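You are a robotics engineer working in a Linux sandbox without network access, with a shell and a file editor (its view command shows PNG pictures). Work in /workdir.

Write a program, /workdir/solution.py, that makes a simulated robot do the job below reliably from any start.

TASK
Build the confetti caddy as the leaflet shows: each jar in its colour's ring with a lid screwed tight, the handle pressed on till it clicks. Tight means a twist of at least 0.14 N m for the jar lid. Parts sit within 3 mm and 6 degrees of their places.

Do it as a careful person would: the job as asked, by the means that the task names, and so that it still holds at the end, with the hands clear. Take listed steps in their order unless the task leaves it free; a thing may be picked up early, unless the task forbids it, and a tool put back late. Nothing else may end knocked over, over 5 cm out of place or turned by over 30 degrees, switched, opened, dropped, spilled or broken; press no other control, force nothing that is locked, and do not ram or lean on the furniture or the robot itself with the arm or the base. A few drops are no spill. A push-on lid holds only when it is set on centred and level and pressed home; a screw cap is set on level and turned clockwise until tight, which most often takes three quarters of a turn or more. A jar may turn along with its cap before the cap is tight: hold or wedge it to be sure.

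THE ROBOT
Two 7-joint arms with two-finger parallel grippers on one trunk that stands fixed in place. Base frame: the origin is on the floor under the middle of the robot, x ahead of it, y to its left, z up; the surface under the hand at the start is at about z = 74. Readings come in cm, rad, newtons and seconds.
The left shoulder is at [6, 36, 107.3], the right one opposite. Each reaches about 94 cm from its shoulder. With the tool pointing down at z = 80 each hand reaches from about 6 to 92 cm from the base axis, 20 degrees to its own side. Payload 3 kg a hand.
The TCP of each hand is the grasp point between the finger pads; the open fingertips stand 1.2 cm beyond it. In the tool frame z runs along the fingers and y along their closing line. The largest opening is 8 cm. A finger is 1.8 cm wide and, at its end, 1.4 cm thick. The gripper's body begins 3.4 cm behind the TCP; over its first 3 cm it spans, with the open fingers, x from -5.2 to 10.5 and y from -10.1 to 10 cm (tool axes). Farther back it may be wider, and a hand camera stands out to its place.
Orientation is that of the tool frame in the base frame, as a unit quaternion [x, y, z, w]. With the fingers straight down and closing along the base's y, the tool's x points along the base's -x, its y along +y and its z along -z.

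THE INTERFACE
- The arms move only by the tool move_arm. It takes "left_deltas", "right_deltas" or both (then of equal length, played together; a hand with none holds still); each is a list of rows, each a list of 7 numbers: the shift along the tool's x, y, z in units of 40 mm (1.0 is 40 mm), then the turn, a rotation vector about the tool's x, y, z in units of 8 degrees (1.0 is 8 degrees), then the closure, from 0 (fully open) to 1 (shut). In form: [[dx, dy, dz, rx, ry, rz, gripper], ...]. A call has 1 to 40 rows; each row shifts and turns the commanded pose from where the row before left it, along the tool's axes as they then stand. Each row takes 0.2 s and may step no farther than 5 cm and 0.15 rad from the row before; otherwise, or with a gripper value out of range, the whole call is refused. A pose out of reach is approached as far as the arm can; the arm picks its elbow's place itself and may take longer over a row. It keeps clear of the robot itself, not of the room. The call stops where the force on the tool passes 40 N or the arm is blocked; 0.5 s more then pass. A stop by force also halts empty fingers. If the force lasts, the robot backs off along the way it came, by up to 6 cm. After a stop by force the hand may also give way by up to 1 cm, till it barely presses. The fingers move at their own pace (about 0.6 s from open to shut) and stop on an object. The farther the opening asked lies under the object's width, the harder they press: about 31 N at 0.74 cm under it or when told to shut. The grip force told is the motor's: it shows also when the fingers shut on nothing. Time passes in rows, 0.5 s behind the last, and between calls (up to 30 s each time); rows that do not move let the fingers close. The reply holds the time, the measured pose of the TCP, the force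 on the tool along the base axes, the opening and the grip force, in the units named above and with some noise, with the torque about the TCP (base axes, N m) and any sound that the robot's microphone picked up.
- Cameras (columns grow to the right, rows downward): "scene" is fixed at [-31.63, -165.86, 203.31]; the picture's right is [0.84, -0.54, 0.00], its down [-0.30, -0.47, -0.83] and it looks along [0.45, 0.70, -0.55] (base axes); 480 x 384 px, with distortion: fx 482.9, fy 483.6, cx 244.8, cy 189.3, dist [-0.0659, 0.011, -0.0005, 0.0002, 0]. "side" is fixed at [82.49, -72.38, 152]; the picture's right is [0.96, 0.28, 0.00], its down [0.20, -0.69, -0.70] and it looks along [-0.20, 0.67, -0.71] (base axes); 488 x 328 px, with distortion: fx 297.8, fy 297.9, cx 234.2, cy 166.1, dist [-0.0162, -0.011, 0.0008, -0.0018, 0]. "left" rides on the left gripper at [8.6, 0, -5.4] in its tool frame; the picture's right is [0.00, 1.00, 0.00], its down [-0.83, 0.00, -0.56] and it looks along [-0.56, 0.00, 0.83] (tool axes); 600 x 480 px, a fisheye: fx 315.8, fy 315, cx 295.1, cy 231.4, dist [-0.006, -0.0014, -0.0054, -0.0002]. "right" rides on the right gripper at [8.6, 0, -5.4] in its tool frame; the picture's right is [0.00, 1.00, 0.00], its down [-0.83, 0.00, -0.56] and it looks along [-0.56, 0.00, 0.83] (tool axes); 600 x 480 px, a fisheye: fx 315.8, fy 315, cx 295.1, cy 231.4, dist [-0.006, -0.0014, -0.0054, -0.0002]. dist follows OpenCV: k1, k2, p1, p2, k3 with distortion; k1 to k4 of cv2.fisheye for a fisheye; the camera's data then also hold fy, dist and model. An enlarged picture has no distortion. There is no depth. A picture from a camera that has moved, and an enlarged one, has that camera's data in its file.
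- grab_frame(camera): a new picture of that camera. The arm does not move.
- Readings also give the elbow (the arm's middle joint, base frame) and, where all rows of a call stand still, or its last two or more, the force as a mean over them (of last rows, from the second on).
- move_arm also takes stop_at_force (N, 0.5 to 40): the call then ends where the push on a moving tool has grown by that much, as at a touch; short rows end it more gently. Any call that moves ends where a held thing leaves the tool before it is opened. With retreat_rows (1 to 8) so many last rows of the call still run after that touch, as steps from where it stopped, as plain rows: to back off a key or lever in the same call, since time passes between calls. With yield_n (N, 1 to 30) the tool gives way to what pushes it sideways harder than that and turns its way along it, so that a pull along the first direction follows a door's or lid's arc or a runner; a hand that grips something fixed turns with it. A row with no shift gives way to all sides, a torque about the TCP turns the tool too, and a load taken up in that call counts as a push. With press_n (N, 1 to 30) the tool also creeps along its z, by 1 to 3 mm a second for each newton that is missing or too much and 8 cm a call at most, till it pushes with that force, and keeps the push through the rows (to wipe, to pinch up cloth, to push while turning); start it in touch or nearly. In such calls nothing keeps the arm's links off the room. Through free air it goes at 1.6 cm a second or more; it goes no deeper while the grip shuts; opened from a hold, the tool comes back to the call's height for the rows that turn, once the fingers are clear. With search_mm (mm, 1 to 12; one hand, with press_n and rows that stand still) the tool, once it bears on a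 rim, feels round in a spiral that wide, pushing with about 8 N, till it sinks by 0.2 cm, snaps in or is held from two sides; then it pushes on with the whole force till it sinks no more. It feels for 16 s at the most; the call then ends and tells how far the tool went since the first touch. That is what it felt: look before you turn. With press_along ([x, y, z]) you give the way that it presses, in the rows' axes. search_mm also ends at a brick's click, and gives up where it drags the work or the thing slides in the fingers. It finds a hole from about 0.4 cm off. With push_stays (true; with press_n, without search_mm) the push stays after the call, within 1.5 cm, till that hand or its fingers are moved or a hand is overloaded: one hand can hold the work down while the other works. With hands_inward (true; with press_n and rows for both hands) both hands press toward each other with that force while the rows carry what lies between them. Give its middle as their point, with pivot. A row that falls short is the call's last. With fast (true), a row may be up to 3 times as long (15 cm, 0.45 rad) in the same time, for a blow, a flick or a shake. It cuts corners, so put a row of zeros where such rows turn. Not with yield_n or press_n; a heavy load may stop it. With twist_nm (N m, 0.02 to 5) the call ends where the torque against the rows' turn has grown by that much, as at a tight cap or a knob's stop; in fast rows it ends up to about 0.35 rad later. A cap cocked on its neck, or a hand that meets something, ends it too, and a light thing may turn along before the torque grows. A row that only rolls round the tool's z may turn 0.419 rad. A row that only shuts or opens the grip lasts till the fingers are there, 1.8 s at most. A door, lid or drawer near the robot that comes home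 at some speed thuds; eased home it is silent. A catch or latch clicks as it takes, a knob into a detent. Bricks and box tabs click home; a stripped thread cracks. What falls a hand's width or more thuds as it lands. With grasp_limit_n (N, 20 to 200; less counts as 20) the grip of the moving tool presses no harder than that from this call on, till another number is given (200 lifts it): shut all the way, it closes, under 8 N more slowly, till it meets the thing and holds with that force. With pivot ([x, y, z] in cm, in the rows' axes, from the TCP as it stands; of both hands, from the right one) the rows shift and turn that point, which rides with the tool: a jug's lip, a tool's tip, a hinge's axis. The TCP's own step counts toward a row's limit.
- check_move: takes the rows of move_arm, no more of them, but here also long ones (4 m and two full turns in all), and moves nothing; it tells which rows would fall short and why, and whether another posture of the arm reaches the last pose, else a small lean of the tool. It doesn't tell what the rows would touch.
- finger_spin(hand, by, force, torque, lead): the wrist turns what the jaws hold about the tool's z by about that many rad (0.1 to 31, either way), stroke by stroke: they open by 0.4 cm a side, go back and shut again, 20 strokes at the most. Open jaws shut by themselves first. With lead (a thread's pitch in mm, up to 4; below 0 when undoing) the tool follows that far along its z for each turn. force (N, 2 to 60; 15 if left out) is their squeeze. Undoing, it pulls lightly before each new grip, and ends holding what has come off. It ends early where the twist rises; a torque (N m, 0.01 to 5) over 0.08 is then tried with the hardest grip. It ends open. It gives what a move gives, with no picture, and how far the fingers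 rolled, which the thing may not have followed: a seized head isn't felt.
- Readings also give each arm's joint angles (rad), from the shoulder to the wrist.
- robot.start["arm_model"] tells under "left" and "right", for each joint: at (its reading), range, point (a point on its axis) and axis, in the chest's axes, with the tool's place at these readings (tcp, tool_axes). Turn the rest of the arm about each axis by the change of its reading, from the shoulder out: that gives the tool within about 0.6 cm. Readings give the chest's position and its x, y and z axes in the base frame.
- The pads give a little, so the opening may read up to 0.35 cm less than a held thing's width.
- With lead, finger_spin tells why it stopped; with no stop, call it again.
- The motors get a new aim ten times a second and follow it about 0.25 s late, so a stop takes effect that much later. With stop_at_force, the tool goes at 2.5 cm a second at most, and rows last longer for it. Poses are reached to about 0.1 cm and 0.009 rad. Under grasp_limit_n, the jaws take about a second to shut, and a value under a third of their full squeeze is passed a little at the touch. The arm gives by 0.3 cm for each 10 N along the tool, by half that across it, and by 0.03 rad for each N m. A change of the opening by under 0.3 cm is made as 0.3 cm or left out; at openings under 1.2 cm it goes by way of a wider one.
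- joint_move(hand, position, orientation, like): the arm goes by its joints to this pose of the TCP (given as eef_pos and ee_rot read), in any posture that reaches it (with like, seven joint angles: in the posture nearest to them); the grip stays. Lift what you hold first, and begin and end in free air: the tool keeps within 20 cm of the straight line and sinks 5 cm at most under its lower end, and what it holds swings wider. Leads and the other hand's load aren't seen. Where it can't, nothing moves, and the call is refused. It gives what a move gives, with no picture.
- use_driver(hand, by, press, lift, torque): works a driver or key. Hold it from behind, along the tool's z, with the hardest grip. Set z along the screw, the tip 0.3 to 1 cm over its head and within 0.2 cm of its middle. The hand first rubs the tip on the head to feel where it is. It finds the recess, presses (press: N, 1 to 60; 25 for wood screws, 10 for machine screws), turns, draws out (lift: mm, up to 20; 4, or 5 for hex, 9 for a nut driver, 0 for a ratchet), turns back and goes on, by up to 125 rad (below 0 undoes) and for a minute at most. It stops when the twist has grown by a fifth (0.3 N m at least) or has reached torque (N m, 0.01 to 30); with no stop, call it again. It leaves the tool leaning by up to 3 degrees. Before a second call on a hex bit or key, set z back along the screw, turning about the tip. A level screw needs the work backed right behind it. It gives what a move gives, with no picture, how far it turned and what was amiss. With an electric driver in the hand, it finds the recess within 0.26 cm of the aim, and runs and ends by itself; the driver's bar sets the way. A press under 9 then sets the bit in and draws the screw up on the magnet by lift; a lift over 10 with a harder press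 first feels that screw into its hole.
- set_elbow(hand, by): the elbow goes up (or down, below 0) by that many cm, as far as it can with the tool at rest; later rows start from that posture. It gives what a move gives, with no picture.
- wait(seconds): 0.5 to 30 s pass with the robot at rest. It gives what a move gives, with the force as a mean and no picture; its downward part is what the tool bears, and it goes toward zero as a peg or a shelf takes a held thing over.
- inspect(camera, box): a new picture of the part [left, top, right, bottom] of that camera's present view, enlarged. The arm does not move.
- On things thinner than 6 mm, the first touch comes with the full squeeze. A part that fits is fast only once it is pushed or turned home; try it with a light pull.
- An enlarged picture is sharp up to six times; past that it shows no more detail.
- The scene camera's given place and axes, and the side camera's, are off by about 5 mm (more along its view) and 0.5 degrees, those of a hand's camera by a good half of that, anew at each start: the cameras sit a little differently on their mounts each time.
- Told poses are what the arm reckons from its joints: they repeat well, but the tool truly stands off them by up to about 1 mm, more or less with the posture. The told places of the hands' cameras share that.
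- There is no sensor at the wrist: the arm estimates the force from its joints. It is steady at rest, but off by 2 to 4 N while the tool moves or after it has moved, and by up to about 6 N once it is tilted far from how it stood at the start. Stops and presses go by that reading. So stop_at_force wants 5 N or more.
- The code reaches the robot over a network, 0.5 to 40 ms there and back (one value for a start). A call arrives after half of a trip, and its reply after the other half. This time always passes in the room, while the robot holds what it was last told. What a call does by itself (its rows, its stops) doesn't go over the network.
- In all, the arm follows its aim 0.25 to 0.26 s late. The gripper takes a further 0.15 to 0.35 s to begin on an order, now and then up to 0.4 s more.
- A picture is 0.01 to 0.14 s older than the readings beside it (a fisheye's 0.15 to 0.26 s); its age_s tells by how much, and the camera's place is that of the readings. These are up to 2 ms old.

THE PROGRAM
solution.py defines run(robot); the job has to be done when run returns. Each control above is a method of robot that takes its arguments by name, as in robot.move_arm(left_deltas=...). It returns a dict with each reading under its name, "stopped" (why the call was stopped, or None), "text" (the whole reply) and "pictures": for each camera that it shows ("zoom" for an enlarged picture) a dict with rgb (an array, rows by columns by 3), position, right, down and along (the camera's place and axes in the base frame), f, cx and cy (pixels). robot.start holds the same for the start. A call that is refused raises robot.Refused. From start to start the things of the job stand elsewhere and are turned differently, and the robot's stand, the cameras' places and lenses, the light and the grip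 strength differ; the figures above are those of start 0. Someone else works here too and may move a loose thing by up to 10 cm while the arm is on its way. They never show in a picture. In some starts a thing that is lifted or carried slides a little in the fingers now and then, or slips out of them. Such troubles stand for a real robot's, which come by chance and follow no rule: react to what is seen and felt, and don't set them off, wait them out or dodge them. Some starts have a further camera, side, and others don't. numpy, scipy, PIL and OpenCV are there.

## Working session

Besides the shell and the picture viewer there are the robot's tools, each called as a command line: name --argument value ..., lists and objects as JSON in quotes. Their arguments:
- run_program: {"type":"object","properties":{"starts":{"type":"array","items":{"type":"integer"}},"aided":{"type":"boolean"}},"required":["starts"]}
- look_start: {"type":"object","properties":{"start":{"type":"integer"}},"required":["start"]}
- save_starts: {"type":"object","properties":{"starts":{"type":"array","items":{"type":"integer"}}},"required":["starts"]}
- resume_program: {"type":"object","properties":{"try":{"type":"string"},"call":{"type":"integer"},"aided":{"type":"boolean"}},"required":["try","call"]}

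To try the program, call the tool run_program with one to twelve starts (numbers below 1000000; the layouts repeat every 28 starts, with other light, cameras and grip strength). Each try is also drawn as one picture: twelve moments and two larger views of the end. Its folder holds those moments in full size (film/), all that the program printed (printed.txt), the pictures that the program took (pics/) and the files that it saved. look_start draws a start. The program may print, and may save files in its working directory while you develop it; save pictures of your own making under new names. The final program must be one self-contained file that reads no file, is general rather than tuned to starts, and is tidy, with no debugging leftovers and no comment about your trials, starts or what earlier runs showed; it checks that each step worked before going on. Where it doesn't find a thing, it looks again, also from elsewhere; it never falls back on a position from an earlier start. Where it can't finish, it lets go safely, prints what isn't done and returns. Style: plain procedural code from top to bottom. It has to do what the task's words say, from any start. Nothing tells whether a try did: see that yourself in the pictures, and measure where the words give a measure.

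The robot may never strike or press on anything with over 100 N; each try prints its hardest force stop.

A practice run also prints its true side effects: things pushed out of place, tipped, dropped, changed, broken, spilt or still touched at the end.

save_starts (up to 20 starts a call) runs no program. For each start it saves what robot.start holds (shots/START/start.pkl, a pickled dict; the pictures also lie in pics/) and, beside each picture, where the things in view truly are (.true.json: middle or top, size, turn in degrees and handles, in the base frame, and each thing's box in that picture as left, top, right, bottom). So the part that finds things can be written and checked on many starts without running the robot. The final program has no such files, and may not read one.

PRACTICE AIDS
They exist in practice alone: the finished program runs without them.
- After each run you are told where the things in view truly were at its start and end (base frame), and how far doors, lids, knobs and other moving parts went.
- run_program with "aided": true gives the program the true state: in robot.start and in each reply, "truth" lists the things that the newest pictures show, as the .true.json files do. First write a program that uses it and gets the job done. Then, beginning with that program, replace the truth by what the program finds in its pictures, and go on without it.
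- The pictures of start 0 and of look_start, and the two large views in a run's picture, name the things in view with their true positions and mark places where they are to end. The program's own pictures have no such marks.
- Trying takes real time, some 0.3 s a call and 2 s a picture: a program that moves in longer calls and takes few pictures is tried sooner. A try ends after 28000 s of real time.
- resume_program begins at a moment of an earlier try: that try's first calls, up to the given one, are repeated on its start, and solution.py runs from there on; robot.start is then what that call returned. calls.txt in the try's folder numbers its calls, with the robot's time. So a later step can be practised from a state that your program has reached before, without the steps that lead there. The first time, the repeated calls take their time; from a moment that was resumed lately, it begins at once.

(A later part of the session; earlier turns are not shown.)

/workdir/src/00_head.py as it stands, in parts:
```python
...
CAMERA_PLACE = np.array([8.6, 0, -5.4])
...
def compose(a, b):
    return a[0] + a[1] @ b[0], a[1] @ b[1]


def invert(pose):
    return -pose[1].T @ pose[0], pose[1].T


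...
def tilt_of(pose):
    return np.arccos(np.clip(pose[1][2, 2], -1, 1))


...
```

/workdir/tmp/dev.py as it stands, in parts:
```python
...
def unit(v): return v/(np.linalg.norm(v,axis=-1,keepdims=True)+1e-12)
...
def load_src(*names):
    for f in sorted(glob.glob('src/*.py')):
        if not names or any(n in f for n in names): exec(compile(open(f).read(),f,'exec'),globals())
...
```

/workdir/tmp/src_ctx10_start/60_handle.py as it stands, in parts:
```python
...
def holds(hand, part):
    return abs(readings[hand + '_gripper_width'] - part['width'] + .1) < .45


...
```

View /workdir/tmp/m.png

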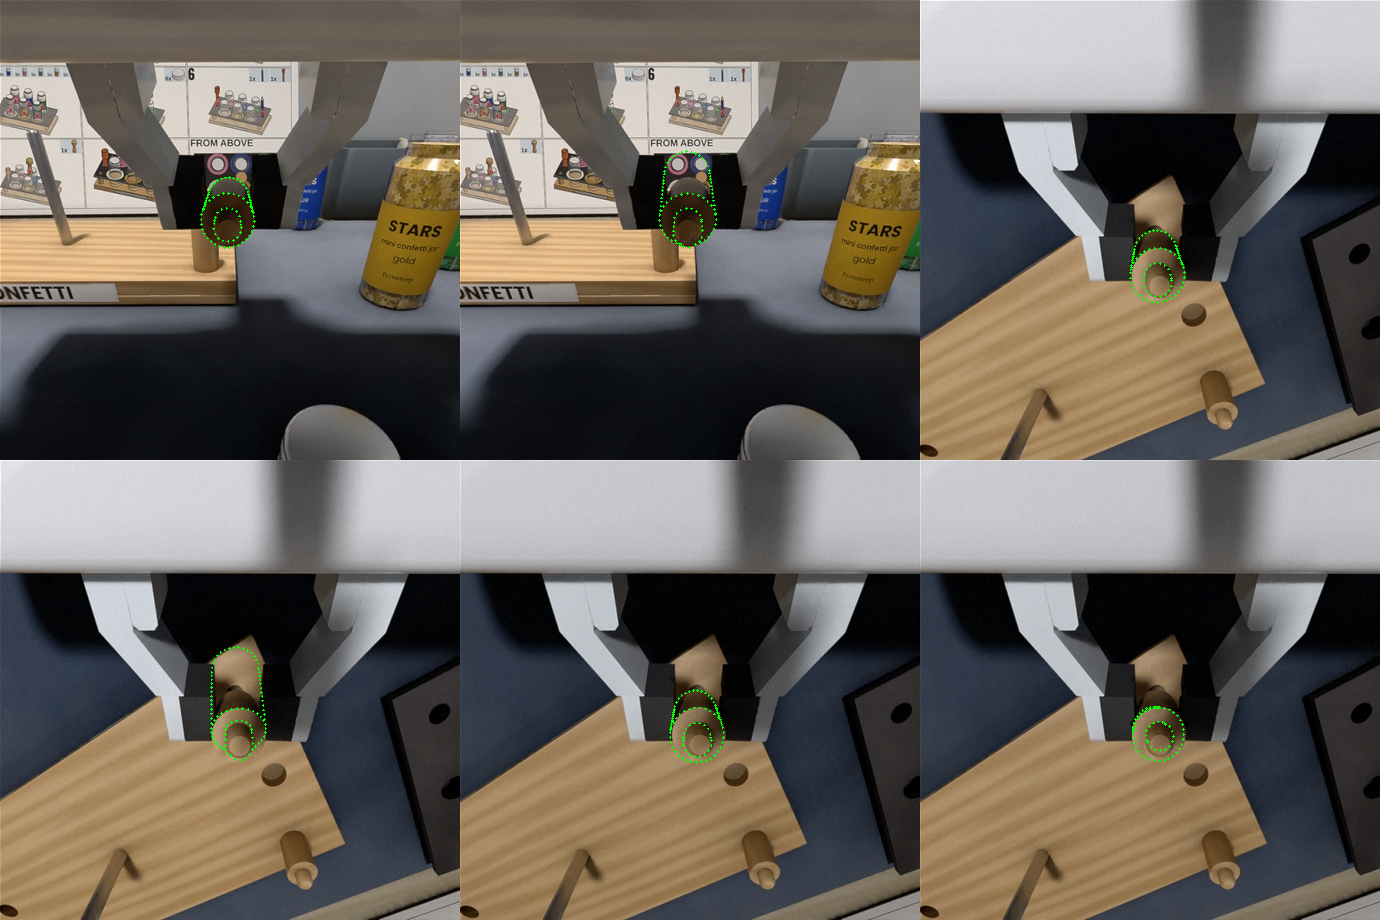

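```bash
cd /workdir && for f in b2 b3 b7; do echo "--- $f"; cat tmp/$f.py; done; ls -la tmp/*.pkl
```

```text
--- b2
# collect the in-hand measurements of runs as a test set
exec(open('tmp/dev.py').read()); load_src('00','10','20')
out=[]
for d in sorted(glob.glob('runs/03[012]_start*')):
    d=d[5:]
    try: N=notes(d); m=[n for n in N if n['tag']=='survey'][0]['mounts']
    except Exception: continue
    mounts.update(m); P=pics(d)
    for j,n in enumerate(N):
        if n['tag']=='hold' and n['kind']!='plate':
            nxt=next((k for k in N[j+1:] if k['tag'] in('hold','touch','trouble')),dict(tag=''))
            T=[np.array(c) for nm,c,*_ in n.get('truth') or [] if c is not None and n['kind'].split()[-1] in nm and ('lid' in nm)==(n['kind']=='lid')]
            c=min(T,key=lambda c:np.linalg.norm(c-n['before'][0])) if T else None
            tilt=[t for nm,cc,y,t in n.get('truth') or [] if c is not None and cc is not None and np.allclose(cc,c)]
            out.append(dict(run=d,pic=n['picture'],call=n['call'],kind=n['kind'],before=n['before'],pose=n['pose'],tool=n['tool'],quality=n['quality'],all=n['all'],truth=c if c is not None and np.linalg.norm(c-n['before'][0])<3 else None,tilt=tilt,left=nxt.get('left') if nxt['tag']=='touch' and nxt['name'] else None))
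pickle.dump(out,open('tmp/holds.pkl','wb')); print(len(out))
import collections; print(collections.Counter(o['kind'] for o in out))
--- b3
exec(open('tmp/dev.py').read()); load_src('00','10','20','30','40','50','60')
import multiprocessing as mp
H=pickle.load(open('tmp/holds.pkl','rb'))
def job(o):
    global NN,ND
    if globals().get('ND')!=o['run']: ND=o['run']; NN=notes(ND); mounts.update([n for n in NN if n['tag']=='survey'][0]['mounts'])
    v=any_view(o['run'],o['pic'],NN); part=dict(kind=o['kind'],name='x',grasp=compose(invert(o['tool']),o['before'])); got={}
    globals()['note']=lambda tag,**k: got.update(k); t=time.time()
    try: locate_held(part,o['tool'],[v],float(sys.argv[1]))
    except Trouble: pass
    return dict(o,new=got['pose'],newq=got['quality'],newall=got['all'],choices=got['choices'],changes=got['changes'],t=time.time()-t)
sel=[o for o in H if o['left'] is not None or min(o['all'][0],o['quality'])<.45 or o['pic']%2]
with mp.Pool(2) as p: R=p.map(job,sel,20)
pickle.dump(R,open('tmp/holds_new.pkl','wb'))
--- b7
import pickle,numpy as np
np.set_printoptions(precision=2,suppress=True,linewidth=200)
R=[o for o in pickle.load(open('tmp/holds_new.pkl','rb')) if o['truth'] is not None and np.linalg.norm(o['before'][0]-o['truth'])<1.5]
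pick=lambda doubt,k,cap: lambda o:o['choices'][np.argmax(o['newall']-doubt*(o['changes']>0)-k*np.minimum(o['changes'],cap))]
groups={'cj':lambda o:o['kind']=='closed jar' and o['before'][0][2]<94,'jar':lambda o:o['kind']=='jar','pil':lambda o:o['kind']=='pillar','lid':lambda o:o['kind']=='lid','tools':lambda o:o['kind'] in('scoop','pen')}
for name,f in [('before',lambda o:o['before']),('old',lambda o:o['pose'])]+[('%.2f %.2f %.1f'%(d,k,c),pick(d,k,c)) for d in(-.03,.06) for k,c in((.3,.6),(.3,.9),(.4,.5),(.4,.7),(.5,.5))]:
    s=name.ljust(15)
    for g,t in groups.items():
        e=np.array([f(o)[0]-o['truth'] for o in R if t(o)]); e=e-np.median(e,0); n=np.linalg.norm(e,axis=1)
        s+=' |%s %.3f >.3:%d >.5:%d'%(g,np.sqrt((np.minimum(n,.6)**2).mean()),(n>.3).sum(),(n>.5).sum())
    print(s)
f=pick(.03,.4,.6)
for o in R:
    if any(t(o) for t in groups.values()) and np.linalg.norm(f(o)[0]-o['truth'])>.42: print(o['run'],o['call'],o['pic'],o['kind'],np.array(o['newall']),o['changes'],np.array([np.linalg.norm(c[0]-o['truth']) for c in o['choices']]),'old %.2f'%np.linalg.norm(o['pose'][0]-o['truth']))
-rw-r--r-- 1 agent agent      4282 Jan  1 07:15 tmp/cal017.pkl
-rw-r--r-- 1 agent agent    676734 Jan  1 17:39 tmp/holds.pkl
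-rw-r--r-- 1 agent agent   1467511 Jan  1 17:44 tmp/holds_new.pkl
-rw-r--r-- 1 agent agent 487899341 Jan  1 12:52 tmp/hsets.pkl
-rw-r--r-- 1 agent agent     28724 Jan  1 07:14 tmp/tints.pkl
```

```bash
cd /workdir && sed -i "s/runs\/03\[012\]_start/runs\/03[0-9]_start/" tmp/b2.py && python tmp/b2.py && python - <<'E'
exec(open('tmp/dev.py').read()); load_src('00','10','20')
H=pickle.load(open('tmp/holds.pkl','rb'))
for o in H:
    g=compose(invert(o['tool']),o['before']); ang=np.degrees(np.arccos(abs(unit(CAMERA_PLACE-g[0])@g[1][:,2])))
    o['ang']=ang
    if ang<35 and o['truth'] is not None:
        print(o['run'],o['call'],o['pic'],o['kind'],'view %.0f'%ang,'prior err %.2f'%np.linalg.norm(o['before'][0]-o['truth']),'new %.2f'%np.linalg.norm(o['pose'][0]-o['truth']),'tilts %.0f %.0f'%(np.degrees(tilt_of(o['before'])),np.degrees(tilt_of(o['pose']))),o['tilt'],np.round(o['all'],2),o['left'] and round(o['left'],2))
E
```

```text
2098
Counter({'closed jar': 758, 'jar': 392, 'lid': 365, 'pillar': 326, 'handle': 133, 'scoop': 74, 'pen': 50})
030_start0 59 32 pillar view 25 prior err 0.18 new 0.19 tilts 1 1 [0] [0.71 0.71 0.7  0.65] None
030_start0 62 33 pillar view 25 prior err 0.19 new 0.19 tilts 0 0 [1] [0.49 0.57 0.55 0.46] 0.18
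030_start0 98 46 pillar view 32 prior err 0.09 new 0.11 tilts 0 0 [0] [0.75 0.76 0.77 0.56] None
030_start0 101 47 pillar view 31 prior err 0.36 new 0.28 tilts 0 1 [0] [0.29 0.58 0.54 0.49] 0.78
030_start0 160 69 pillar view 7 prior err 0.06 new 0.05 tilts 90 90 [90] [0.43 0.58 0.52 0.73] None
030_start0 162 70 pillar view 6 prior err 0.08 new 0.11 tilts 0 0 [179] [0.28 0.66 0.67 0.67] -0.08
030_start0 397 148 closed jar view 25 prior err 0.17 new 0.17 tilts 0 0 [0] [0.68 0.71 0.78 0.78] None
030_start4 102 46 pillar view 24 prior err 0.13 new 0.13 tilts 0 0 [0] [0.65 0.61 0.64 0.66] None
030_start4 104 47 pillar view 24 prior err 0.08 new 0.14 tilts 0 1 [0] [0.58 0.72 0.71 0.51] 0.08
030_start4 178 75 pillar view 7 prior err 0.11 new 0.13 tilts 64 64 [64] [0.54 0.66 0.49 0.54] None
030_start4 181 76 pillar view 6 prior err 0.13 new 0.21 tilts 0 0 [1] [0.61 0.72 0.72 0.72] -0.04
030_start4 371 138 closed jar view 25 prior err 0.20 new 0.20 tilts 1 1 [2] [0.5  0.57 0.54 0.58] None
030_start4 428 152 closed jar view 24 prior err 0.33 new 0.33 tilts 1 1 [1] [0.42 0.51 0.58 0.56] None
030_start6 59 32 pillar view 24 prior err 0.08 new 0.14 tilts 0 0 [1] [0.18 0.51 0.28 0.42] None
030_start6 62 33 pillar view 24 prior err 0.14 new 0.14 tilts 0 0 [1] [0.52 0.57 0.59 0.73] -0.01
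030_start6 334 128 closed jar view 26 prior err 0.19 new 0.20 tilts 1 2 [1] [0.59 0.7  0.69 0.55] None
030_start6 386 142 closed jar view 26 prior err 0.15 new 0.13 tilts 1 2 [2] [0.51 0.73 0.69 0.68] None
030_start6 437 156 closed jar view 27 prior err 0.09 new 0.16 tilts 1 2 [1] [0.54 0.69 0.78 0.29] None
030_start6 489 170 closed jar view 26 prior err 0.07 new 0.40 tilts 0 1 [1] [0.43 0.54 0.66 0.65] None
030_start6 541 184 closed jar view 26 prior err 0.05 new 0.13 tilts 1 1 [0] [0.48 0.69 0.75 0.76] None
030_start6 573 194 closed jar view 24 prior err 0.20 new 0.21 tilts 0 1 [1] [0.47 0.6  0.61 0.46] None
030_start6 575 195 closed jar view 24 prior err 0.20 new 0.20 tilts 0 0 [1] [0.65 0.69 0.69 0.69] None
030_start6 578 196 closed jar view 24 prior err 0.21 new 0.17 tilts 0 0 [1] [0.42 0.54 0.57 0.57] None
030_start6 590 198 closed jar view 26 prior err 0.18 new 0.24 tilts 0 1 [1] [0.59 0.69 0.69 0.53] None
030_start6 597 199 closed jar view 23 prior err 0.21 new 0.18 tilts 0 2 [2] [0.45 0.62 0.59 0.54] 0.17
030_start8 301 112 closed jar view 34 prior err 1.24 new 1.23 tilts 0 1 [0] [0.42 0.45 0.49 0.59] None
030_start8 383 144 closed jar view 26 prior err 0.13 new 0.18 tilts 1 1 [4] [0.34 0.67 0.46 0.58] None
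030_start8 468 172 closed jar view 25 prior err 0.22 new 0.38 tilts 1 0 [1] [0.42 0.59 0.77 0.63] None
030_start8 517 186 closed jar view 25 prior err 0.04 new 0.38 tilts 0 1 [1] [0.45 0.62 0.78 0.61] None
030_start8 570 200 closed jar view 26 prior err 0.10 new 0.33 tilts 0 1 [1] [0.44 0.56 0.68 0.65] None
030_start8 622 214 closed jar view 26 prior err 0.06 new 0.36 tilts 1 1 [1] [0.49 0.62 0.77 0.77] None
030_start8 673 228 closed jar view 25 prior err 0.05 new 0.40 tilts 0 1 [1] [0.49 0.57 0.75 0.47] None
031_start10 361 144 jar view 20 prior err 0.18 new 0.20 tilts 88 87 [88] [0.78 0.79 0.9  0.74] None
031_start10 364 145 jar view 20 prior err 0.27 new 0.27 tilts 90 90 [91] [0.79 0.78 0.76 0.78] None
031_start10 428 164 closed jar view 26 prior err 0.10 new 0.06 tilts 0 1 [0] [0.6  0.79 0.8  0.36] None
031_start10 478 178 closed jar view 26 prior err 0.14 new 0.09 tilts 0 1 [0] [0.67 0.89 0.9  0.74] None
031_start10 511 188 closed jar view 33 prior err 0.32 new 0.31 tilts 0 1 [1] [0.58 0.7  0.71 0.56] None
031_start10 513 189 closed jar view 34 prior err 0.33 new 0.33 tilts 0 0 [0] [0.66 0.67 0.69 0.69] None
031_start10 516 190 closed jar view 34 prior err 0.34 new 0.05 tilts 0 1 [0] [0.35 0.53 0.76 0.77] None
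031_start10 528 192 closed jar view 25 prior err 0.05 new 0.05 tilts 0 0 [1] [0.51 0.49 0.68 0.5 ] None
031_start10 535 193 closed jar view 35 prior err 0.08 new 0.08 tilts 0 0 [1] [0.7  0.72 0.71 0.72] -0.04
031_start10 560 202 closed jar view 29 prior err 0.29 new 0.29 tilts 0 0 [1] [0.59 0.6  0.61 0.62] None
031_start10 563 203 closed jar view 28 prior err 0.30 new 0.30 tilts 0 0 [1] [0.56 0.56 0.56 0.58] None
031_start10 566 204 closed jar view 28 prior err 0.29 new 0.21 tilts 0 1 [1] [0.38 0.62 0.61 0.6 ] None
031_start10 578 206 closed jar view 26 prior err 0.13 new 0.13 tilts 1 1 [1] [0.56 0.62 0.67 0.29] None
031_start10 585 207 closed jar view 28 prior err 0.11 new 0.10 tilts 0 0 [0] [0.57 0.66 0.66 0.54] 0.04
031_start10 610 216 closed jar view 34 prior err 0.19 new 0.21 tilts 0 0 [0] [0.75 0.76 0.76 0.57] None
031_start10 612 217 closed jar view 34 prior err 0.17 new 0.17 tilts 0 0 [0] [0.66 0.67 0.68 0.66] None
031_start10 615 218 closed jar view 34 prior err 0.14 new 0.10 tilts 0 0 [0] [0.53 0.77 0.75 0.75] None
031_start10 627 220 closed jar view 26 prior err 0.14 new 0.14 tilts 0 0 [1] [0.66 0.73 0.75 0.9 ] None
031_start10 635 221 closed jar view 34 prior err 0.17 new 0.07 tilts 0 1 [1] [0.58 0.71 0.72 0.67] 0.02
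031_start10 661 230 closed jar view 29 prior err 0.31 new 0.30 tilts 1 1 [1] [0.61 0.68 0.67 0.48] None
031_start10 664 231 closed jar view 29 prior err 0.30 new 0.30 tilts 0 0 [0] [0.52 0.57 0.58 0.57] None
031_start10 667 232 closed jar view 29 prior err 0.31 new 0.12 tilts 0 1 [0] [0.43 0.47 0.7  0.7 ] None
031_start10 679 234 closed jar view 26 prior err 0.13 new 0.09 tilts 1 2 [1] [0.59 0.71 0.74 0.36] None
031_start10 686 235 closed jar view 29 prior err 0.09 new 0.09 tilts 0 0 [0] [0.66 0.68 0.67 0.63] -0.07
031_start11 118 53 pillar view 13 prior err 0.25 new 0.28 tilts 63 63 [63] [0.5  0.57 0.58 0.45] None
031_start11 120 54 pillar view 13 prior err 0.34 new 0.34 tilts 90 90 [89] [0.54 0.62 0.66 0.57] None
031_start11 136 59 pillar view 8 prior err 0.29 new 0.30 tilts 91 90 [90] [0.44 0.43 0.46 0.6 ] None
031_start11 138 60 pillar view 7 prior err 0.42 new 0.42 tilts 0 0 [0] [0.57 0.61 0.6  0.59] 0.03
031_start11 313 124 jar view 34 prior err 0.44 new 0.31 tilts 0 1 [0] [0.39 0.49 0.62 0.62] None
031_start11 315 125 jar view 33 prior err 0.33 new 0.27 tilts 0 0 [0] [0.59 0.67 0.67 0.45] -0.07
031_start11 361 138 closed jar view 25 prior err 0.06 new 0.07 tilts 0 1 [0] [0.56 0.7  0.71 0.63] None
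031_start11 412 152 closed jar view 25 prior err 0.13 new 0.13 tilts 0 0 [1] [0.36 0.43 0.53 0.59] None
031_start11 445 162 closed jar view 34 prior err 0.16 new 0.08 tilts 1 0 [0] [0.57 0.68 0.67 0.63] None
031_start11 447 163 closed jar view 34 prior err 0.07 new 0.07 tilts 1 1 [0] [0.65 0.66 0.66 0.66] None
031_start11 450 164 closed jar view 34 prior err 0.06 new 0.16 tilts 1 1 [0] [0.53 0.64 0.63 0.63] None
031_start11 462 166 closed jar view 25 prior err 0.17 new 0.35 tilts 1 1 [1] [0.3  0.3  0.49 0.71] None
031_start11 469 167 closed jar view 34 prior err 0.34 new 0.33 tilts 0 1 [2] [0.31 0.54 0.55 0.52] 0.07
031_start11 496 176 closed jar view 33 prior err 0.03 new 0.10 tilts 1 0 [1] [0.48 0.6  0.6  0.57] None
031_start11 498 177 closed jar view 33 prior err 0.14 new 0.14 tilts 0 0 [0] [0.63 0.63 0.63 0.6 ] None
031_start11 501 178 closed jar view 33 prior err 0.07 new 0.11 tilts 0 0 [0] [0.44 0.5  0.49 0.5 ] None
031_start11 513 180 closed jar view 25 prior err 0.14 new 0.14 tilts 0 0 [1] [0.3  0.34 0.47 0.42] None
031_start11 520 181 closed jar view 33 prior err 0.10 new 0.10 tilts 0 0 [0] [0.58 0.65 0.65 0.51] 0.17
031_start11 545 190 closed jar view 34 prior err 0.08 new 0.06 tilts 0 0 [1] [0.58 0.62 0.62 0.57] None
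031_start11 547 191 closed jar view 34 prior err 0.12 new 0.12 tilts 0 0 [0] [0.67 0.7  0.7  0.69] None
031_start11 550 192 closed jar view 34 prior err 0.13 new 0.23 tilts 0 0 [0] [0.61 0.64 0.63 0.63] None
031_start11 562 194 closed jar view 25 prior err 0.18 new 0.18 tilts 0 0 [1] [0.32 0.35 0.49 0.39] None
031_start11 569 195 closed jar view 34 prior err 0.17 new 0.17 tilts 0 0 [1] [0.71 0.74 0.75 0.68] 0.12
031_start11 644 222 closed jar view 25 prior err 0.16 new 0.16 tilts 0 0 [1] [0.31 0.35 0.39 0.3 ] None
031_start2 162 65 pillar view 7 prior err 0.10 new 0.13 tilts 91 91 [90] [0.37 0.49 0.5  0.46] None
031_start2 165 66 pillar view 7 prior err 0.11 new 0.10 tilts 0 0 [179] [0.43 0.57 0.66 0.59] -0.03
031_start2 386 143 closed jar view 26 prior err 0.09 new 0.16 tilts 1 1 [0] [0.68 0.84 0.84 0.47] None
031_start2 452 157 closed jar view 26 prior err 0.10 new 0.13 tilts 1 1 [2] [0.49 0.66 0.68 0.63] None
031_start2 513 171 closed jar view 26 prior err 0.15 new 0.15 tilts 1 2 [1] [0.49 0.74 0.74 0.82] None
031_start2 572 185 closed jar view 26 prior err 0.19 new 0.27 tilts 1 0 [1] [0.47 0.72 0.73 0.34] None
031_start2 621 199 closed jar view 26 prior err 0.10 new 0.24 tilts 0 1 [0] [0.56 0.62 0.76 0.55] None
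031_start2 645 206 lid view 33 prior err 0.24 new 0.22 tilts 19 19 [21] [0.5  0.58 0.54 0.74] None
031_start2 648 207 lid view 32 prior err 0.20 new 0.24 tilts 0 0 [2] [0.24 0.72 0.7  0.89] 0.18
031_start2 664 209 closed jar view 24 prior err 0.39 new 0.33 tilts 1 0 [1] [0.63 0.69 0.71 0.67] None
031_start2 666 210 closed jar view 25 prior err 0.38 new 0.36 tilts 0 0 [0] [0.61 0.72 0.7  0.64] None
031_start2 669 211 closed jar view 25 prior err 0.36 new 0.15 tilts 0 1 [0] [0.41 0.45 0.65 0.66] None
031_start2 681 213 closed jar view 25 prior err 0.11 new 0.17 tilts 0 0 [1] [0.52 0.71 0.74 0.63] None
031_start2 688 214 closed jar view 25 prior err 0.19 new 0.22 tilts 0 1 [1] [0.46 0.62 0.61 0.62] 0.06
031_start9 117 52 pillar view 33 prior err 0.07 new 0.07 tilts 0 0 [0] [0.61 0.78 0.78 0.48] None
031_start9 119 53 pillar view 33 prior err 0.12 new 0.12 tilts 0 0 [0] [0.58 0.56 0.56 0.5 ] 0.06
031_start9 326 122 closed jar view 26 prior err 0.15 new 0.15 tilts 1 1 [2] [0.37 0.43 0.49 0.45] None
031_start9 387 136 closed jar view 26 prior err 0.12 new 0.10 tilts 1 1 [3] [0.5  0.64 0.66 0.74] None
032_start1 360 134 closed jar view 26 prior err 0.16 new 0.13 tilts 1 2 [1] [0.58 0.7  0.79 0.38] None
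032_start1 411 148 closed jar view 26 prior err 0.17 new 0.15 tilts 1 1 [1] [0.45 0.66 0.75 0.78] None
032_start1 446 158 closed jar view 34 prior err 0.12 new 0.15 tilts 0 0 [0] [0.66 0.68 0.68 0.48] None
032_start1 448 159 closed jar view 33 prior err 0.18 new 0.18 tilts 0 0 [0] [0.67 0.68 0.67 0.65] None
032_start1 451 160 closed jar view 33 prior err 0.17 new 0.10 tilts 0 1 [0] [0.4  0.76 0.7  0.71] None
032_start1 463 162 closed jar view 26 prior err 0.17 new 0.17 tilts 1 1 [0] [0.53 0.54 0.66 0.74] None
032_start1 470 163 closed jar view 33 prior err 0.12 new 0.06 tilts 0 1 [1] [0.41 0.61 0.6  0.43] 0.12
032_start1 513 176 closed jar view 26 prior err 0.09 new 0.04 tilts 1 2 [2] [0.32 0.48 0.45 0.31] None
032_start1 549 186 closed jar view 34 prior err 0.18 new 0.19 tilts 0 0 [0] [0.6  0.66 0.66 0.48] None
032_start1 551 187 closed jar view 33 prior err 0.15 new 0.15 tilts 0 0 [0] [0.62 0.72 0.72 0.72] None
032_start1 554 188 closed jar view 33 prior err 0.19 new 0.10 tilts 0 1 [0] [0.46 0.76 0.71 0.71] None
032_start1 566 190 closed jar view 26 prior err 0.19 new 0.18 tilts 1 1 [1] [0.52 0.69 0.73 0.62] None
032_start1 573 191 closed jar view 33 prior err 0.16 new 0.10 tilts 0 1 [2] [0.54 0.64 0.6  0.48] 3.62
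032_start1 594 193 closed jar view 32 prior err 0.52 new 0.52 tilts 0 0 [8] [0.37 0.35 0.54 0.5 ] 3.3
032_start10 385 148 closed jar view 25 prior err 0.10 new 0.12 tilts 0 1 [1] [0.41 0.6  0.57 0.33] None
032_start10 437 162 closed jar view 26 prior err 0.10 new 0.10 tilts 0 1 [0] [0.7  0.86 0.87 0.65] None
032_start10 470 172 closed jar view 34 prior err 0.15 new 0.19 tilts 0 0 [0] [0.63 0.72 0.72 0.54] None
032_start10 472 173 closed jar view 34 prior err 0.24 new 0.24 tilts 0 0 [0] [0.73 0.72 0.72 0.72] None
032_start10 475 174 closed jar view 34 prior err 0.24 new 0.18 tilts 0 1 [0] [0.47 0.78 0.72 0.72] None
032_start10 487 176 closed jar view 26 prior err 0.16 new 0.23 tilts 1 2 [1] [0.64 0.74 0.75 0.77] None
032_start10 494 177 closed jar view 34 prior err 0.24 new 0.16 tilts 0 0 [1] [0.46 0.66 0.67 0.64] 0.15
032_start10 520 186 closed jar view 29 prior err 0.20 new 0.21 tilts 0 0 [0] [0.62 0.65 0.65 0.52] None
032_start10 522 187 closed jar view 28 prior err 0.21 new 0.21 tilts 0 0 [0] [0.6 0.6 0.6 0.6] None
032_start10 525 188 closed jar view 28 prior err 0.25 new 0.15 tilts 0 1 [0] [0.37 0.6  0.58 0.58] None
032_start10 537 190 closed jar view 26 prior err 0.15 new 0.15 tilts 1 1 [1] [0.57 0.64 0.64 0.3 ] None
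032_start10 546 191 closed jar view 28 prior err 0.14 new 0.14 tilts 0 0 [1] [0.54 0.61 0.62 0.49] 0.09
032_start10 573 200 closed jar view 35 prior err 0.15 new 0.17 tilts 0 1 [1] [0.73 0.75 0.75 0.61] None
032_start10 576 201 closed jar view 35 prior err 0.17 new 0.17 tilts 0 0 [0] [0.64 0.66 0.66 0.62] None
032_start10 579 202 closed jar view 35 prior err 0.13 new 0.07 tilts 0 0 [0] [0.56 0.76 0.73 0.73] None
032_start10 591 204 closed jar view 26 prior err 0.13 new 0.13 tilts 0 0 [1] [0.71 0.76 0.77 0.71] None
032_start10 625 214 closed jar view 29 prior err 0.28 new 0.28 tilts 0 0 [1] [0.7  0.74 0.74 0.74] None
032_start10 628 215 closed jar view 29 prior err 0.25 new 0.25 tilts 0 0 [1] [0.56 0.61 0.6  0.61] None
032_start10 632 216 closed jar view 29 prior err 0.27 new 0.15 tilts 0 1 [1] [0.4  0.51 0.75 0.76] None
032_start10 644 218 closed jar view 26 prior err 0.13 new 0.08 tilts 1 2 [0] [0.65 0.77 0.74 0.38] None
032_start10 651 219 closed jar view 29 prior err 0.07 new 0.07 tilts 0 0 [0] [0.69 0.7  0.69 0.68] -0.07
032_start12 251 107 pillar view 7 prior err 0.20 new 0.21 tilts 90 90 [90] [0.56 0.76 0.7  0.55] None
032_start12 254 108 pillar view 7 prior err 0.21 new 0.22 tilts 0 1 [179] [0.23 0.65 0.72 0.81] 1.1
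032_start12 438 170 closed jar view 26 prior err 0.14 new 0.18 tilts 1 2 [1] [0.37 0.66 0.72 0.6 ] None
032_start12 466 173 closed jar view 8 prior err 2.39 new 2.39 tilts 0 0 [24] [0.42 0.46 0.46 0.43] 0.88
032_start13 367 142 closed jar view 26 prior err 0.09 new 0.18 tilts 1 1 [0] [0.64 0.77 0.76 0.47] None
032_start13 417 156 closed jar view 26 prior err 0.07 new 0.19 tilts 1 1 [1] [0.62 0.85 0.85 0.49] None
032_start13 469 170 closed jar view 25 prior err 0.06 new 0.18 tilts 0 1 [1] [0.51 0.59 0.76 0.72] None
032_start13 520 184 closed jar view 26 prior err 0.09 new 0.20 tilts 1 1 [0] [0.47 0.73 0.69 0.3 ] None
032_start13 570 198 closed jar view 26 prior err 0.11 new 0.18 tilts 1 1 [0] [0.69 0.84 0.84 0.63] None
032_start13 605 209 closed jar view 35 prior err 0.27 new 0.27 tilts 0 0 [0] [0.66 0.65 0.65 0.66] None
032_start13 608 210 closed jar view 35 prior err 0.25 new 0.14 tilts 0 1 [0] [0.39 0.48 0.56 0.56] None
032_start13 620 212 closed jar view 26 prior err 0.14 new 0.19 tilts 1 1 [0] [0.5  0.68 0.72 0.52] None
< truncated lines 148-236 >
033_start12 126 54 pillar view 21 prior err 0.39 new 0.39 tilts 90 90 [90] [0.77 0.8  0.79 0.78 0.8  0.76] None
033_start12 142 59 pillar view 14 prior err 0.12 new 0.14 tilts 91 91 [90] [0.49 0.6  0.5  0.75 0.67 0.66] None
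033_start12 145 60 pillar view 14 prior err 0.09 new 0.18 tilts 1 1 [179] [0.27 0.63 0.67 0.72 0.7  0.66] 0.79
033_start12 332 122 closed jar view 25 prior err 0.16 new 0.16 tilts 0 0 [2] [0.46 0.5  0.59 0.69 0.7  0.59] None
033_start12 382 137 closed jar view 25 prior err 0.14 new 0.14 tilts 0 0 [1] [0.49 0.54 0.62 0.77 0.75 0.58] None
033_start12 432 152 closed jar view 25 prior err 0.17 new 0.17 tilts 0 0 [1] [0.35 0.45 0.62 0.73 0.71 0.57] None
033_start12 468 163 closed jar view 34 prior err 0.26 new 0.28 tilts 1 1 [1] [0.54 0.68 0.68 0.66 0.54] None
033_start12 470 164 closed jar view 34 prior err 0.21 new 0.20 tilts 0 0 [0] [0.6  0.71 0.71 0.7  0.6 ] None
033_start12 485 167 closed jar view 25 prior err 0.04 new 0.04 tilts 0 0 [1] [0.37 0.54 0.69 0.7  0.7  0.56] None
033_start12 491 168 closed jar view 34 prior err 0.08 new 0.18 tilts 1 1 [1] [0.61 0.75 0.75 0.75 0.64] None
033_start12 493 169 closed jar view 34 prior err 0.11 new 0.11 tilts 0 0 [0] [0.69 0.72 0.71 0.67 0.66 0.64] -0.01
033_start12 510 175 lid view 32 prior err 0.11 new 0.12 tilts 16 16 [18] [0.61 0.72 0.71 0.74 0.72 0.65] None
033_start12 512 176 lid view 33 prior err 0.10 new 0.07 tilts 0 1 [2] [0.66 0.82 0.79 0.81 0.79 0.77] 0.08
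033_start12 518 178 closed jar view 24 prior err 0.28 new 0.25 tilts 0 1 [1] [0.51 0.76 0.73 0.76 0.73 0.69] None
033_start12 520 179 closed jar view 24 prior err 0.25 new 0.25 tilts 0 0 [0] [0.73 0.81 0.82 0.8  0.82 0.77] None
033_start12 535 182 closed jar view 25 prior err 0.10 new 0.10 tilts 0 0 [1] [0.42 0.63 0.79 0.8  0.7  0.58] None
033_start12 542 183 closed jar view 24 prior err 0.04 new 0.12 tilts 1 0 [0] [0.67 0.81 0.8  0.81 0.75 0.66] None
033_start12 544 184 closed jar view 24 prior err 0.14 new 0.14 tilts 0 0 [0] [0.75 0.77 0.76 0.77 0.71 0.84] -0.02
033_start12 570 193 closed jar view 24 prior err 0.18 new 0.24 tilts 1 0 [0] [0.54 0.64 0.64 0.6  0.62 0.63] None
033_start12 572 194 closed jar view 23 prior err 0.26 new 0.27 tilts 0 0 [0] [0.61 0.74 0.69 0.73 0.67] None
033_start12 587 197 closed jar view 25 prior err 0.15 new 0.15 tilts 0 0 [1] [0.48 0.61 0.73 0.74 0.69 0.55] None
033_start12 593 198 closed jar view 23 prior err 0.16 new 0.10 tilts 1 0 [0] [0.62 0.73 0.73 0.71 0.65] None
033_start12 595 199 closed jar view 23 prior err 0.16 new 0.16 tilts 0 0 [1] [0.63 0.66 0.66 0.67 0.57] 0.01
033_start15 321 122 closed jar view 25 prior err 0.26 new 0.15 tilts 0 2 [0] [0.41 0.44 0.79 0.74 0.7  0.57] None
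033_start15 373 137 closed jar view 25 prior err 0.20 new 0.41 tilts 0 9 [1] [0.29 0.4  0.55 0.67 0.74 0.6 ] None
033_start15 479 167 closed jar view 25 prior err 0.08 new 0.08 tilts 0 0 [1] [0.28 0.43 0.55 0.61 0.54 0.48] None
033_start15 530 182 closed jar view 26 prior err 0.35 new 0.35 tilts 0 0 [2] [0.23 0.42 0.47 0.58 0.54 0.54] None
033_start15 564 193 closed jar view 28 prior err 0.21 new 0.14 tilts 0 2 [2] [0.57 0.69 0.7  0.65 0.63 0.72] None
033_start15 567 194 closed jar view 29 prior err 0.22 new 0.22 tilts 0 0 [0] [0.65 0.7  0.71 0.7 ] None
033_start15 582 197 closed jar view 25 prior err 0.24 new 0.13 tilts 0 1 [1] [0.34 0.42 0.81 0.67 0.7  0.8 ] None
033_start15 588 198 closed jar view 29 prior err 0.16 new 0.26 tilts 2 1 [1] [0.26 0.57 0.72 0.7  0.63 0.66] None
033_start15 590 199 closed jar view 30 prior err 0.22 new 0.22 tilts 0 0 [0] [0.71 0.72 0.71 0.71 0.71 0.67] -0.02
033_start15 615 208 closed jar view 33 prior err 0.35 new 0.21 tilts 0 3 [4] [0.42 0.55 0.54 0.61 0.58 0.56] None
033_start15 618 209 closed jar view 34 prior err 0.27 new 0.27 tilts 0 0 [1] [0.62 0.62 0.61 0.67 0.66 0.56] None
033_start15 633 212 closed jar view 26 prior err 0.10 new 0.10 tilts 0 0 [4] [0.46 0.55 0.5  0.7  0.72 0.68] None
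033_start15 639 213 closed jar view 34 prior err 0.12 new 0.33 tilts 2 2 [1] [0.42 0.61 0.62 0.61 0.56 0.66] None
033_start15 641 214 closed jar view 33 prior err 0.25 new 0.25 tilts 0 0 [0] [0.69 0.72 0.72 0.72 0.73 0.66] 0.11
033_start20 371 143 closed jar view 26 prior err 0.06 new 0.06 tilts 1 1 [0] [0.57 0.69 0.64 0.74 0.73 0.73] None
033_start20 429 158 closed jar view 25 prior err 0.10 new 0.10 tilts 0 0 [1] [0.64 0.71 0.71 0.78 0.7  0.65] None
033_start20 500 173 closed jar view 25 prior err 0.19 new 0.19 tilts 0 0 [0] [0.48 0.53 0.75 0.73 0.67 0.51] None
033_start20 572 194 closed jar view 25 prior err 0.22 new 0.22 tilts 0 0 [1] [0.42 0.45 0.51 0.73 0.72 0.62] None
033_start20 633 205 closed jar view 31 prior err 0.27 new 0.17 tilts 0 1 [1] [0.66 0.72 0.73 0.73 0.64] None
033_start20 635 206 closed jar view 31 prior err 0.12 new 0.12 tilts 0 0 [0] [0.7  0.76 0.75 0.75 0.68 0.67] None
033_start20 650 209 closed jar view 25 prior err 0.15 new 0.17 tilts 0 0 [0] [0.33 0.64 0.78 0.78 0.63 0.57] None
033_start20 656 210 closed jar view 31 prior err 0.20 new 0.13 tilts 3 1 [1] [0.56 0.79 0.78 0.78 0.68 0.68] None
033_start20 659 211 closed jar view 31 prior err 0.15 new 0.15 tilts 0 0 [0] [0.62 0.7  0.71 0.7  0.66] 0.04
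033_start20 696 220 closed jar view 30 prior err 0.23 new 0.28 tilts 0 2 [1] [0.47 0.63 0.63 0.66 0.65 0.6 ] None
033_start20 700 221 closed jar view 28 prior err 0.30 new 0.30 tilts 0 0 [0] [0.56 0.64 0.65 0.66 0.64 0.61] None
033_start20 715 224 closed jar view 25 prior err 0.19 new 0.19 tilts 0 0 [1] [0.33 0.42 0.67 0.68 0.6  0.68] None
033_start20 721 225 closed jar view 28 prior err 0.25 new 0.19 tilts 3 1 [0] [0.25 0.29 0.67 0.62] None
033_start20 723 226 closed jar view 28 prior err 0.19 new 0.19 tilts 0 0 [1] [0.68 0.73 0.73 0.74 0.67 0.66] -0.1
033_start22 213 89 pillar view 7 prior err 0.18 new 0.18 tilts 91 91 [90] [0.63 0.61 0.65 0.66 0.6  0.62] None
033_start22 215 90 pillar view 7 prior err 0.15 new 0.13 tilts 0 1 [179] [0.56 0.68 0.66 0.79 0.76 0.64] 0.76
033_start22 396 152 closed jar view 26 prior err 0.37 new 0.37 tilts 0 0 [0] [0.65 0.67 0.79 0.8  0.78 0.72] None
033_start22 447 167 closed jar view 25 prior err 0.17 new 0.17 tilts 0 0 [0] [0.55 0.79 0.81 0.91 0.79 0.78] None
033_start22 499 182 closed jar view 25 prior err 0.24 new 0.24 tilts 0 0 [1] [0.72 0.74 0.74 0.91 0.71 0.75] None
033_start22 550 197 closed jar view 25 prior err 0.23 new 0.34 tilts 0 1 [1] [0.39 0.76 0.76 0.78 0.69 0.69] None
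033_start22 601 212 closed jar view 25 prior err 0.11 new 0.11 tilts 1 1 [1] [0.7  0.8  0.8  0.83 0.74 0.75] None
033_start22 607 213 closed jar view 35 prior err 0.20 new 0.23 tilts 0 1 [1] [0.75 0.77 0.77 0.77 0.69 0.67] None
033_start22 609 214 closed jar view 35 prior err 0.20 new 0.20 tilts 0 0 [0] [0.75 0.77 0.76 0.74 0.77] 0.03
033_start22 652 227 closed jar view 25 prior err 0.24 new 0.33 tilts 0 0 [1] [0.49 0.8  0.79 0.87 0.81 0.65] None
033_start24 61 32 pillar view 32 prior err 0.03 new 0.04 tilts 0 0 [0] [0.56 0.6  0.61 0.62 0.62 0.6 ] None
033_start24 64 33 pillar view 32 prior err 0.24 new 0.24 tilts 0 0 [0] [0.66 0.61 0.69 0.68 0.67 0.64] -0.04
033_start24 168 71 pillar view 7 prior err 0.29 new 0.31 tilts 90 84 [90] [0.49 0.64 0.69 0.79 0.75 0.8 ] None
033_start24 170 72 pillar view 2 prior err 0.39 new 0.39 tilts 0 0 [174] [0.72 0.73 0.76 0.82 0.77 0.8 ] 0.97
033_start24 306 120 jar view 21 prior err 0.36 new 1.66 tilts 83 109 [83] [0.44 0.48 0.74 0.91 0.88 0.75] None
033_start24 309 121 jar view 2 prior err 1.74 new 1.74 tilts 90 90 [64] [0.63 0.73 0.8  0.89 0.78 0.85] None
033_start24 383 140 closed jar view 25 prior err 0.19 new 0.19 tilts 0 0 [1] [0.54 0.59 0.78 0.77 0.69 0.68] None
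033_start24 435 155 closed jar view 25 prior err 0.10 new 0.10 tilts 0 0 [1] [0.45 0.7  0.75 0.73 0.65 0.77] None
033_start24 518 184 closed jar view 25 prior err 0.15 new 0.15 tilts 1 1 [1] [0.44 0.5  0.68 0.74 0.64 0.62] None
033_start24 573 199 closed jar view 25 prior err 0.13 new 0.13 tilts 0 0 [0] [0.53 0.53 0.68 0.74 0.65 0.58] None
033_start24 610 211 closed jar view 35 prior err 0.36 new 0.36 tilts 0 0 [1] [0.61 0.7  0.71 0.7  0.69] None
033_start24 625 214 closed jar view 26 prior err 0.36 new 0.37 tilts 0 1 [0] [0.32 0.44 0.75 0.72 0.69 0.56] None
033_start24 631 215 closed jar view 34 prior err 0.32 new 0.11 tilts 1 1 [1] [0.57 0.75 0.76 0.76 0.76 0.76] None
033_start24 633 216 closed jar view 34 prior err 0.12 new 0.12 tilts 0 0 [1] [0.72 0.75 0.75 0.73 0.74 0.66] 0.08
033_start24 676 229 closed jar view 26 prior err 0.13 new 0.13 tilts 0 0 [0] [0.38 0.45 0.59 0.62 0.6  0.59] None
033_start3 180 77 pillar view 24 prior err 0.09 new 0.12 tilts 0 0 [0] [0.74 0.79 0.76 0.79 0.76 0.72] None
033_start3 182 78 pillar view 24 prior err 0.13 new 0.12 tilts 0 2 [0] [0.41 0.52 0.65 0.67 0.6  0.62] 0.93
033_start3 229 96 pillar view 14 prior err 0.11 new 0.70 tilts 90 80 [90] [0.27 0.52 0.53 0.87 0.64 0.73] None
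033_start3 231 97 pillar view 6 prior err 0.65 new 0.65 tilts 0 0 [169] [0.62 0.63 0.67 0.65 0.66 0.65] 0.43
033_start3 332 139 pillar view 14 prior err 0.09 new 0.33 tilts 96 85 [90] [0.3  0.36 0.53 0.6  0.71 0.64] None
033_start3 334 140 pillar view 5 prior err 0.36 new 0.52 tilts 0 2 [175] [0.43 0.61 0.56 0.7  0.58 0.47] 0.8
033_start3 538 208 closed jar view 25 prior err 0.25 new 0.25 tilts 0 0 [1] [0.4  0.58 0.62 0.67 0.63 0.64] None
033_start5 344 128 closed jar view 25 prior err 0.13 new 0.13 tilts 0 0 [1] [0.63 0.76 0.76 0.79 0.75 0.78] None
033_start5 407 143 closed jar view 24 prior err 0.06 new 0.06 tilts 1 1 [1] [0.67 0.73 0.83 0.83 0.82 0.7 ] None
033_start5 467 154 closed jar view 28 prior err 0.36 new 0.26 tilts 1 3 [3] [0.41 0.38 0.67 0.69 0.61 0.65] None
033_start5 469 155 closed jar view 26 prior err 0.25 new 0.16 tilts 0 0 [0] [0.36 0.76 0.8  0.79 0.74 0.77] None
033_start5 484 158 closed jar view 25 prior err 0.13 new 0.13 tilts 1 1 [0] [0.28 0.53 0.66 0.66 0.62 0.54] None
033_start5 491 159 closed jar view 26 prior err 0.11 new 0.07 tilts 1 1 [0] [0.42 0.79 0.79 0.78 0.74] None
033_start5 494 160 closed jar view 27 prior err 0.13 new 0.18 tilts 0 0 [0] [0.46 0.51 0.67 0.64 0.55 0.61] 0.04
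033_start5 589 188 closed jar view 26 prior err 0.18 new 0.18 tilts 0 0 [0] [0.4  0.51 0.57 0.72 0.69 0.58] None
033_start5 653 203 closed jar view 25 prior err 0.18 new 0.18 tilts 0 0 [0] [0.3  0.32 0.7  0.68 0.65 0.51] None
033_start5 703 218 closed jar view 25 prior err 0.10 new 0.10 tilts 0 0 [1] [0.33 0.45 0.64 0.66 0.65 0.53] None
034_start17 135 63 pillar view 25 prior err 0.04 new 0.03 tilts 0 0 [0] [0.64 0.75 0.64 0.77 0.74 0.72] None
034_start17 138 64 pillar view 25 prior err 0.14 new 0.14 tilts 0 0 [0] [0.49 0.49 0.59 0.61 0.57 0.51] -0.0
034_start17 967 368 closed jar view 34 prior err 0.16 new 0.16 tilts 0 3 [2] [0.35 0.48 0.57 0.66] None
034_start18 1524 684 closed jar view 33 prior err 0.28 new 0.28 tilts 1 1 [1] [0.35 0.68 0.68 0.68] None
034_start18 1526 685 closed jar view 34 prior err 0.21 new 0.21 tilts 0 0 [1] [0.66 0.69 0.69 0.65] None
034_start18 1547 689 closed jar view 35 prior err 0.26 new 0.10 tilts 2 1 [1] [0.41 0.67 0.68 0.63 0.68 0.6 ] None
034_start18 1549 690 closed jar view 34 prior err 0.13 new 0.13 tilts 0 0 [0] [0.69 0.69 0.69 0.69 0.62] 0.09
034_start19 822 294 lid view 32 prior err 0.13 new 0.11 tilts 20 19 [19] [0.59 0.69 0.65 0.73 0.72 0.7 ] None
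034_start19 824 295 lid view 33 prior err 0.13 new 0.13 tilts 0 0 [1] [0.69 0.68 0.76 0.72 0.74 0.74] 0.08
034_start19 835 297 closed jar view 24 prior err 0.13 new 0.17 tilts 0 0 [0] [0.67 0.75 0.74 0.74 0.76 0.72] None
034_start21 790 292 closed jar view 34 prior err 0.16 new 0.31 tilts 0 2 [2] [0.45 0.57 0.68 0.64 0.65 0.63] None
034_start21 793 293 closed jar view 34 prior err 0.27 new 0.10 tilts 0 1 [1] [0.35 0.55 0.57 0.63 0.55] None
034_start21 816 298 closed jar view 34 prior err 0.15 new 0.15 tilts 0 0 [0] [0.72 0.72 0.72 0.71 0.7  0.65] 0.09
034_start23 164 65 pillar view 32 prior err 0.09 new 0.09 tilts 0 0 [1] [0.71 0.74 0.78 0.72 0.74 0.77] None
034_start25 117 53 pillar view 33 prior err 0.07 new 0.09 tilts 90 90 [90] [0.45 0.61 0.56 0.57 0.57 0.55] None
034_start25 120 54 pillar view 33 prior err 0.11 new 0.07 tilts 90 90 [90] [0.56 0.69 0.59 0.64 0.61 0.64] None
034_start25 136 59 pillar view 14 prior err 0.12 new 0.66 tilts 90 105 [90] [0.47 0.49 0.6  0.77 0.67 0.64] None
034_start25 139 60 pillar view 26 prior err 0.73 new 0.73 tilts 0 0 [15] [0.66 0.66 0.69 0.78 0.73 0.7 ] 1.49
034_start25 158 62 pillar view 26 prior err 0.72 new 0.71 tilts 2 3 [13] [0.53 0.67 0.66 0.84 0.78 0.81] None
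034_start25 223 84 pillar view 34 prior err 0.12 new 0.10 tilts 90 90 [90] [0.38 0.7  0.62 0.66 0.69 0.68] None
034_start25 225 85 pillar view 33 prior err 0.15 new 0.15 tilts 90 90 [90] [0.71 0.85 0.83 0.77 0.77 0.66] None
034_start25 241 90 pillar view 14 prior err 0.09 new 0.08 tilts 90 90 [90] [0.63 0.65 0.66 0.74 0.69 0.68] None
034_start25 244 91 pillar view 14 prior err 0.07 new 0.80 tilts 0 26 [0] [0.39 0.44 0.52 0.69 0.7  0.56] 1.91
034_start25 309 109 pillar view 14 prior err 0.13 new 0.12 tilts 90 90 [90] [0.52 0.53 0.45 0.69 0.56 0.65] None
034_start25 313 110 pillar view 14 prior err 0.05 new 0.65 tilts 0 11 [0] [0.37 0.42 0.52 0.63 0.71 0.6 ] 0.4
034_start26 163 68 pillar view 14 prior err 0.03 new 0.41 tilts 90 75 [90] [0.39 0.68 0.58 0.83 0.85 0.89] None
034_start26 165 69 pillar view 3 prior err 0.40 new 1.39 tilts 0 2 [15] [0.56 0.6  0.91 0.76 0.74 0.76] -0.51
034_start26 173 71 pillar view 4 prior err 1.37 new 0.64 tilts 53 49 [67] [0.34 0.48 0.65 0.77 0.59 0.72] None
034_start26 177 72 pillar view 4 prior err 0.68 new 0.68 tilts 0 0 [19] [0.69 0.64 0.71 0.8  0.81 0.73] 0.33
034_start26 270 109 pillar view 7 prior err 0.18 new 0.49 tilts 90 75 [90] [0.17 0.04 0.54 0.64 0.54 0.56] None
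034_start26 273 110 pillar view 8 prior err 0.67 new 0.67 tilts 0 0 [16] [0.29 0.28 0.41 0.35 0.46 0.43] 0.1
034_start26 318 128 pillar view 7 prior err 0.12 new 0.07 tilts 90 90 [90] [0.53 0.65 0.52 0.69 0.55 0.61] None
034_start26 321 129 pillar view 8 prior err 0.22 new 0.18 tilts 0 0 [0] [0.28 0.61 0.64 0.68 0.67 0.73] 0.82
034_start26 403 163 pillar view 0 prior err 0.18 new 0.27 tilts 90 92 [90] [0.51 0.81 0.84 0.93 0.87 0.9 ] None
034_start26 406 164 pillar view 2 prior err 0.31 new 0.23 tilts 0 4 [177] [0.26 0.36 0.64 0.47 0.6  0.54] 1.05
034_start26 729 282 closed jar view 14 prior err 0.04 new 0.17 tilts 90 90 [90] [0.49 0.46 0.76 0.77 0.76 0.55] None
034_start26 732 283 closed jar view 15 prior err 0.15 new 0.23 tilts 0 0 [0] [0.64 0.9  0.84 0.82 0.76 0.72] None
034_start26 1109 402 closed jar view 30 prior err 0.22 new 0.23 tilts 90 90 [90] [0.62 0.74 0.77 0.72 0.65 0.67] None
034_start26 1112 403 closed jar view 30 prior err 0.20 new 0.25 tilts 90 90 [89] [0.44 0.72 0.71 0.72 0.72 0.61] None
034_start27 167 73 pillar view 14 prior err 0.10 new 0.14 tilts 90 90 [90] [0.31 0.58 0.56 0.69 0.7  0.72] None
034_start27 169 74 pillar view 15 prior err 0.31 new 0.34 tilts 0 3 [180] [0.3  0.48 0.61 0.6  0.65 0.67] 0.66
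```

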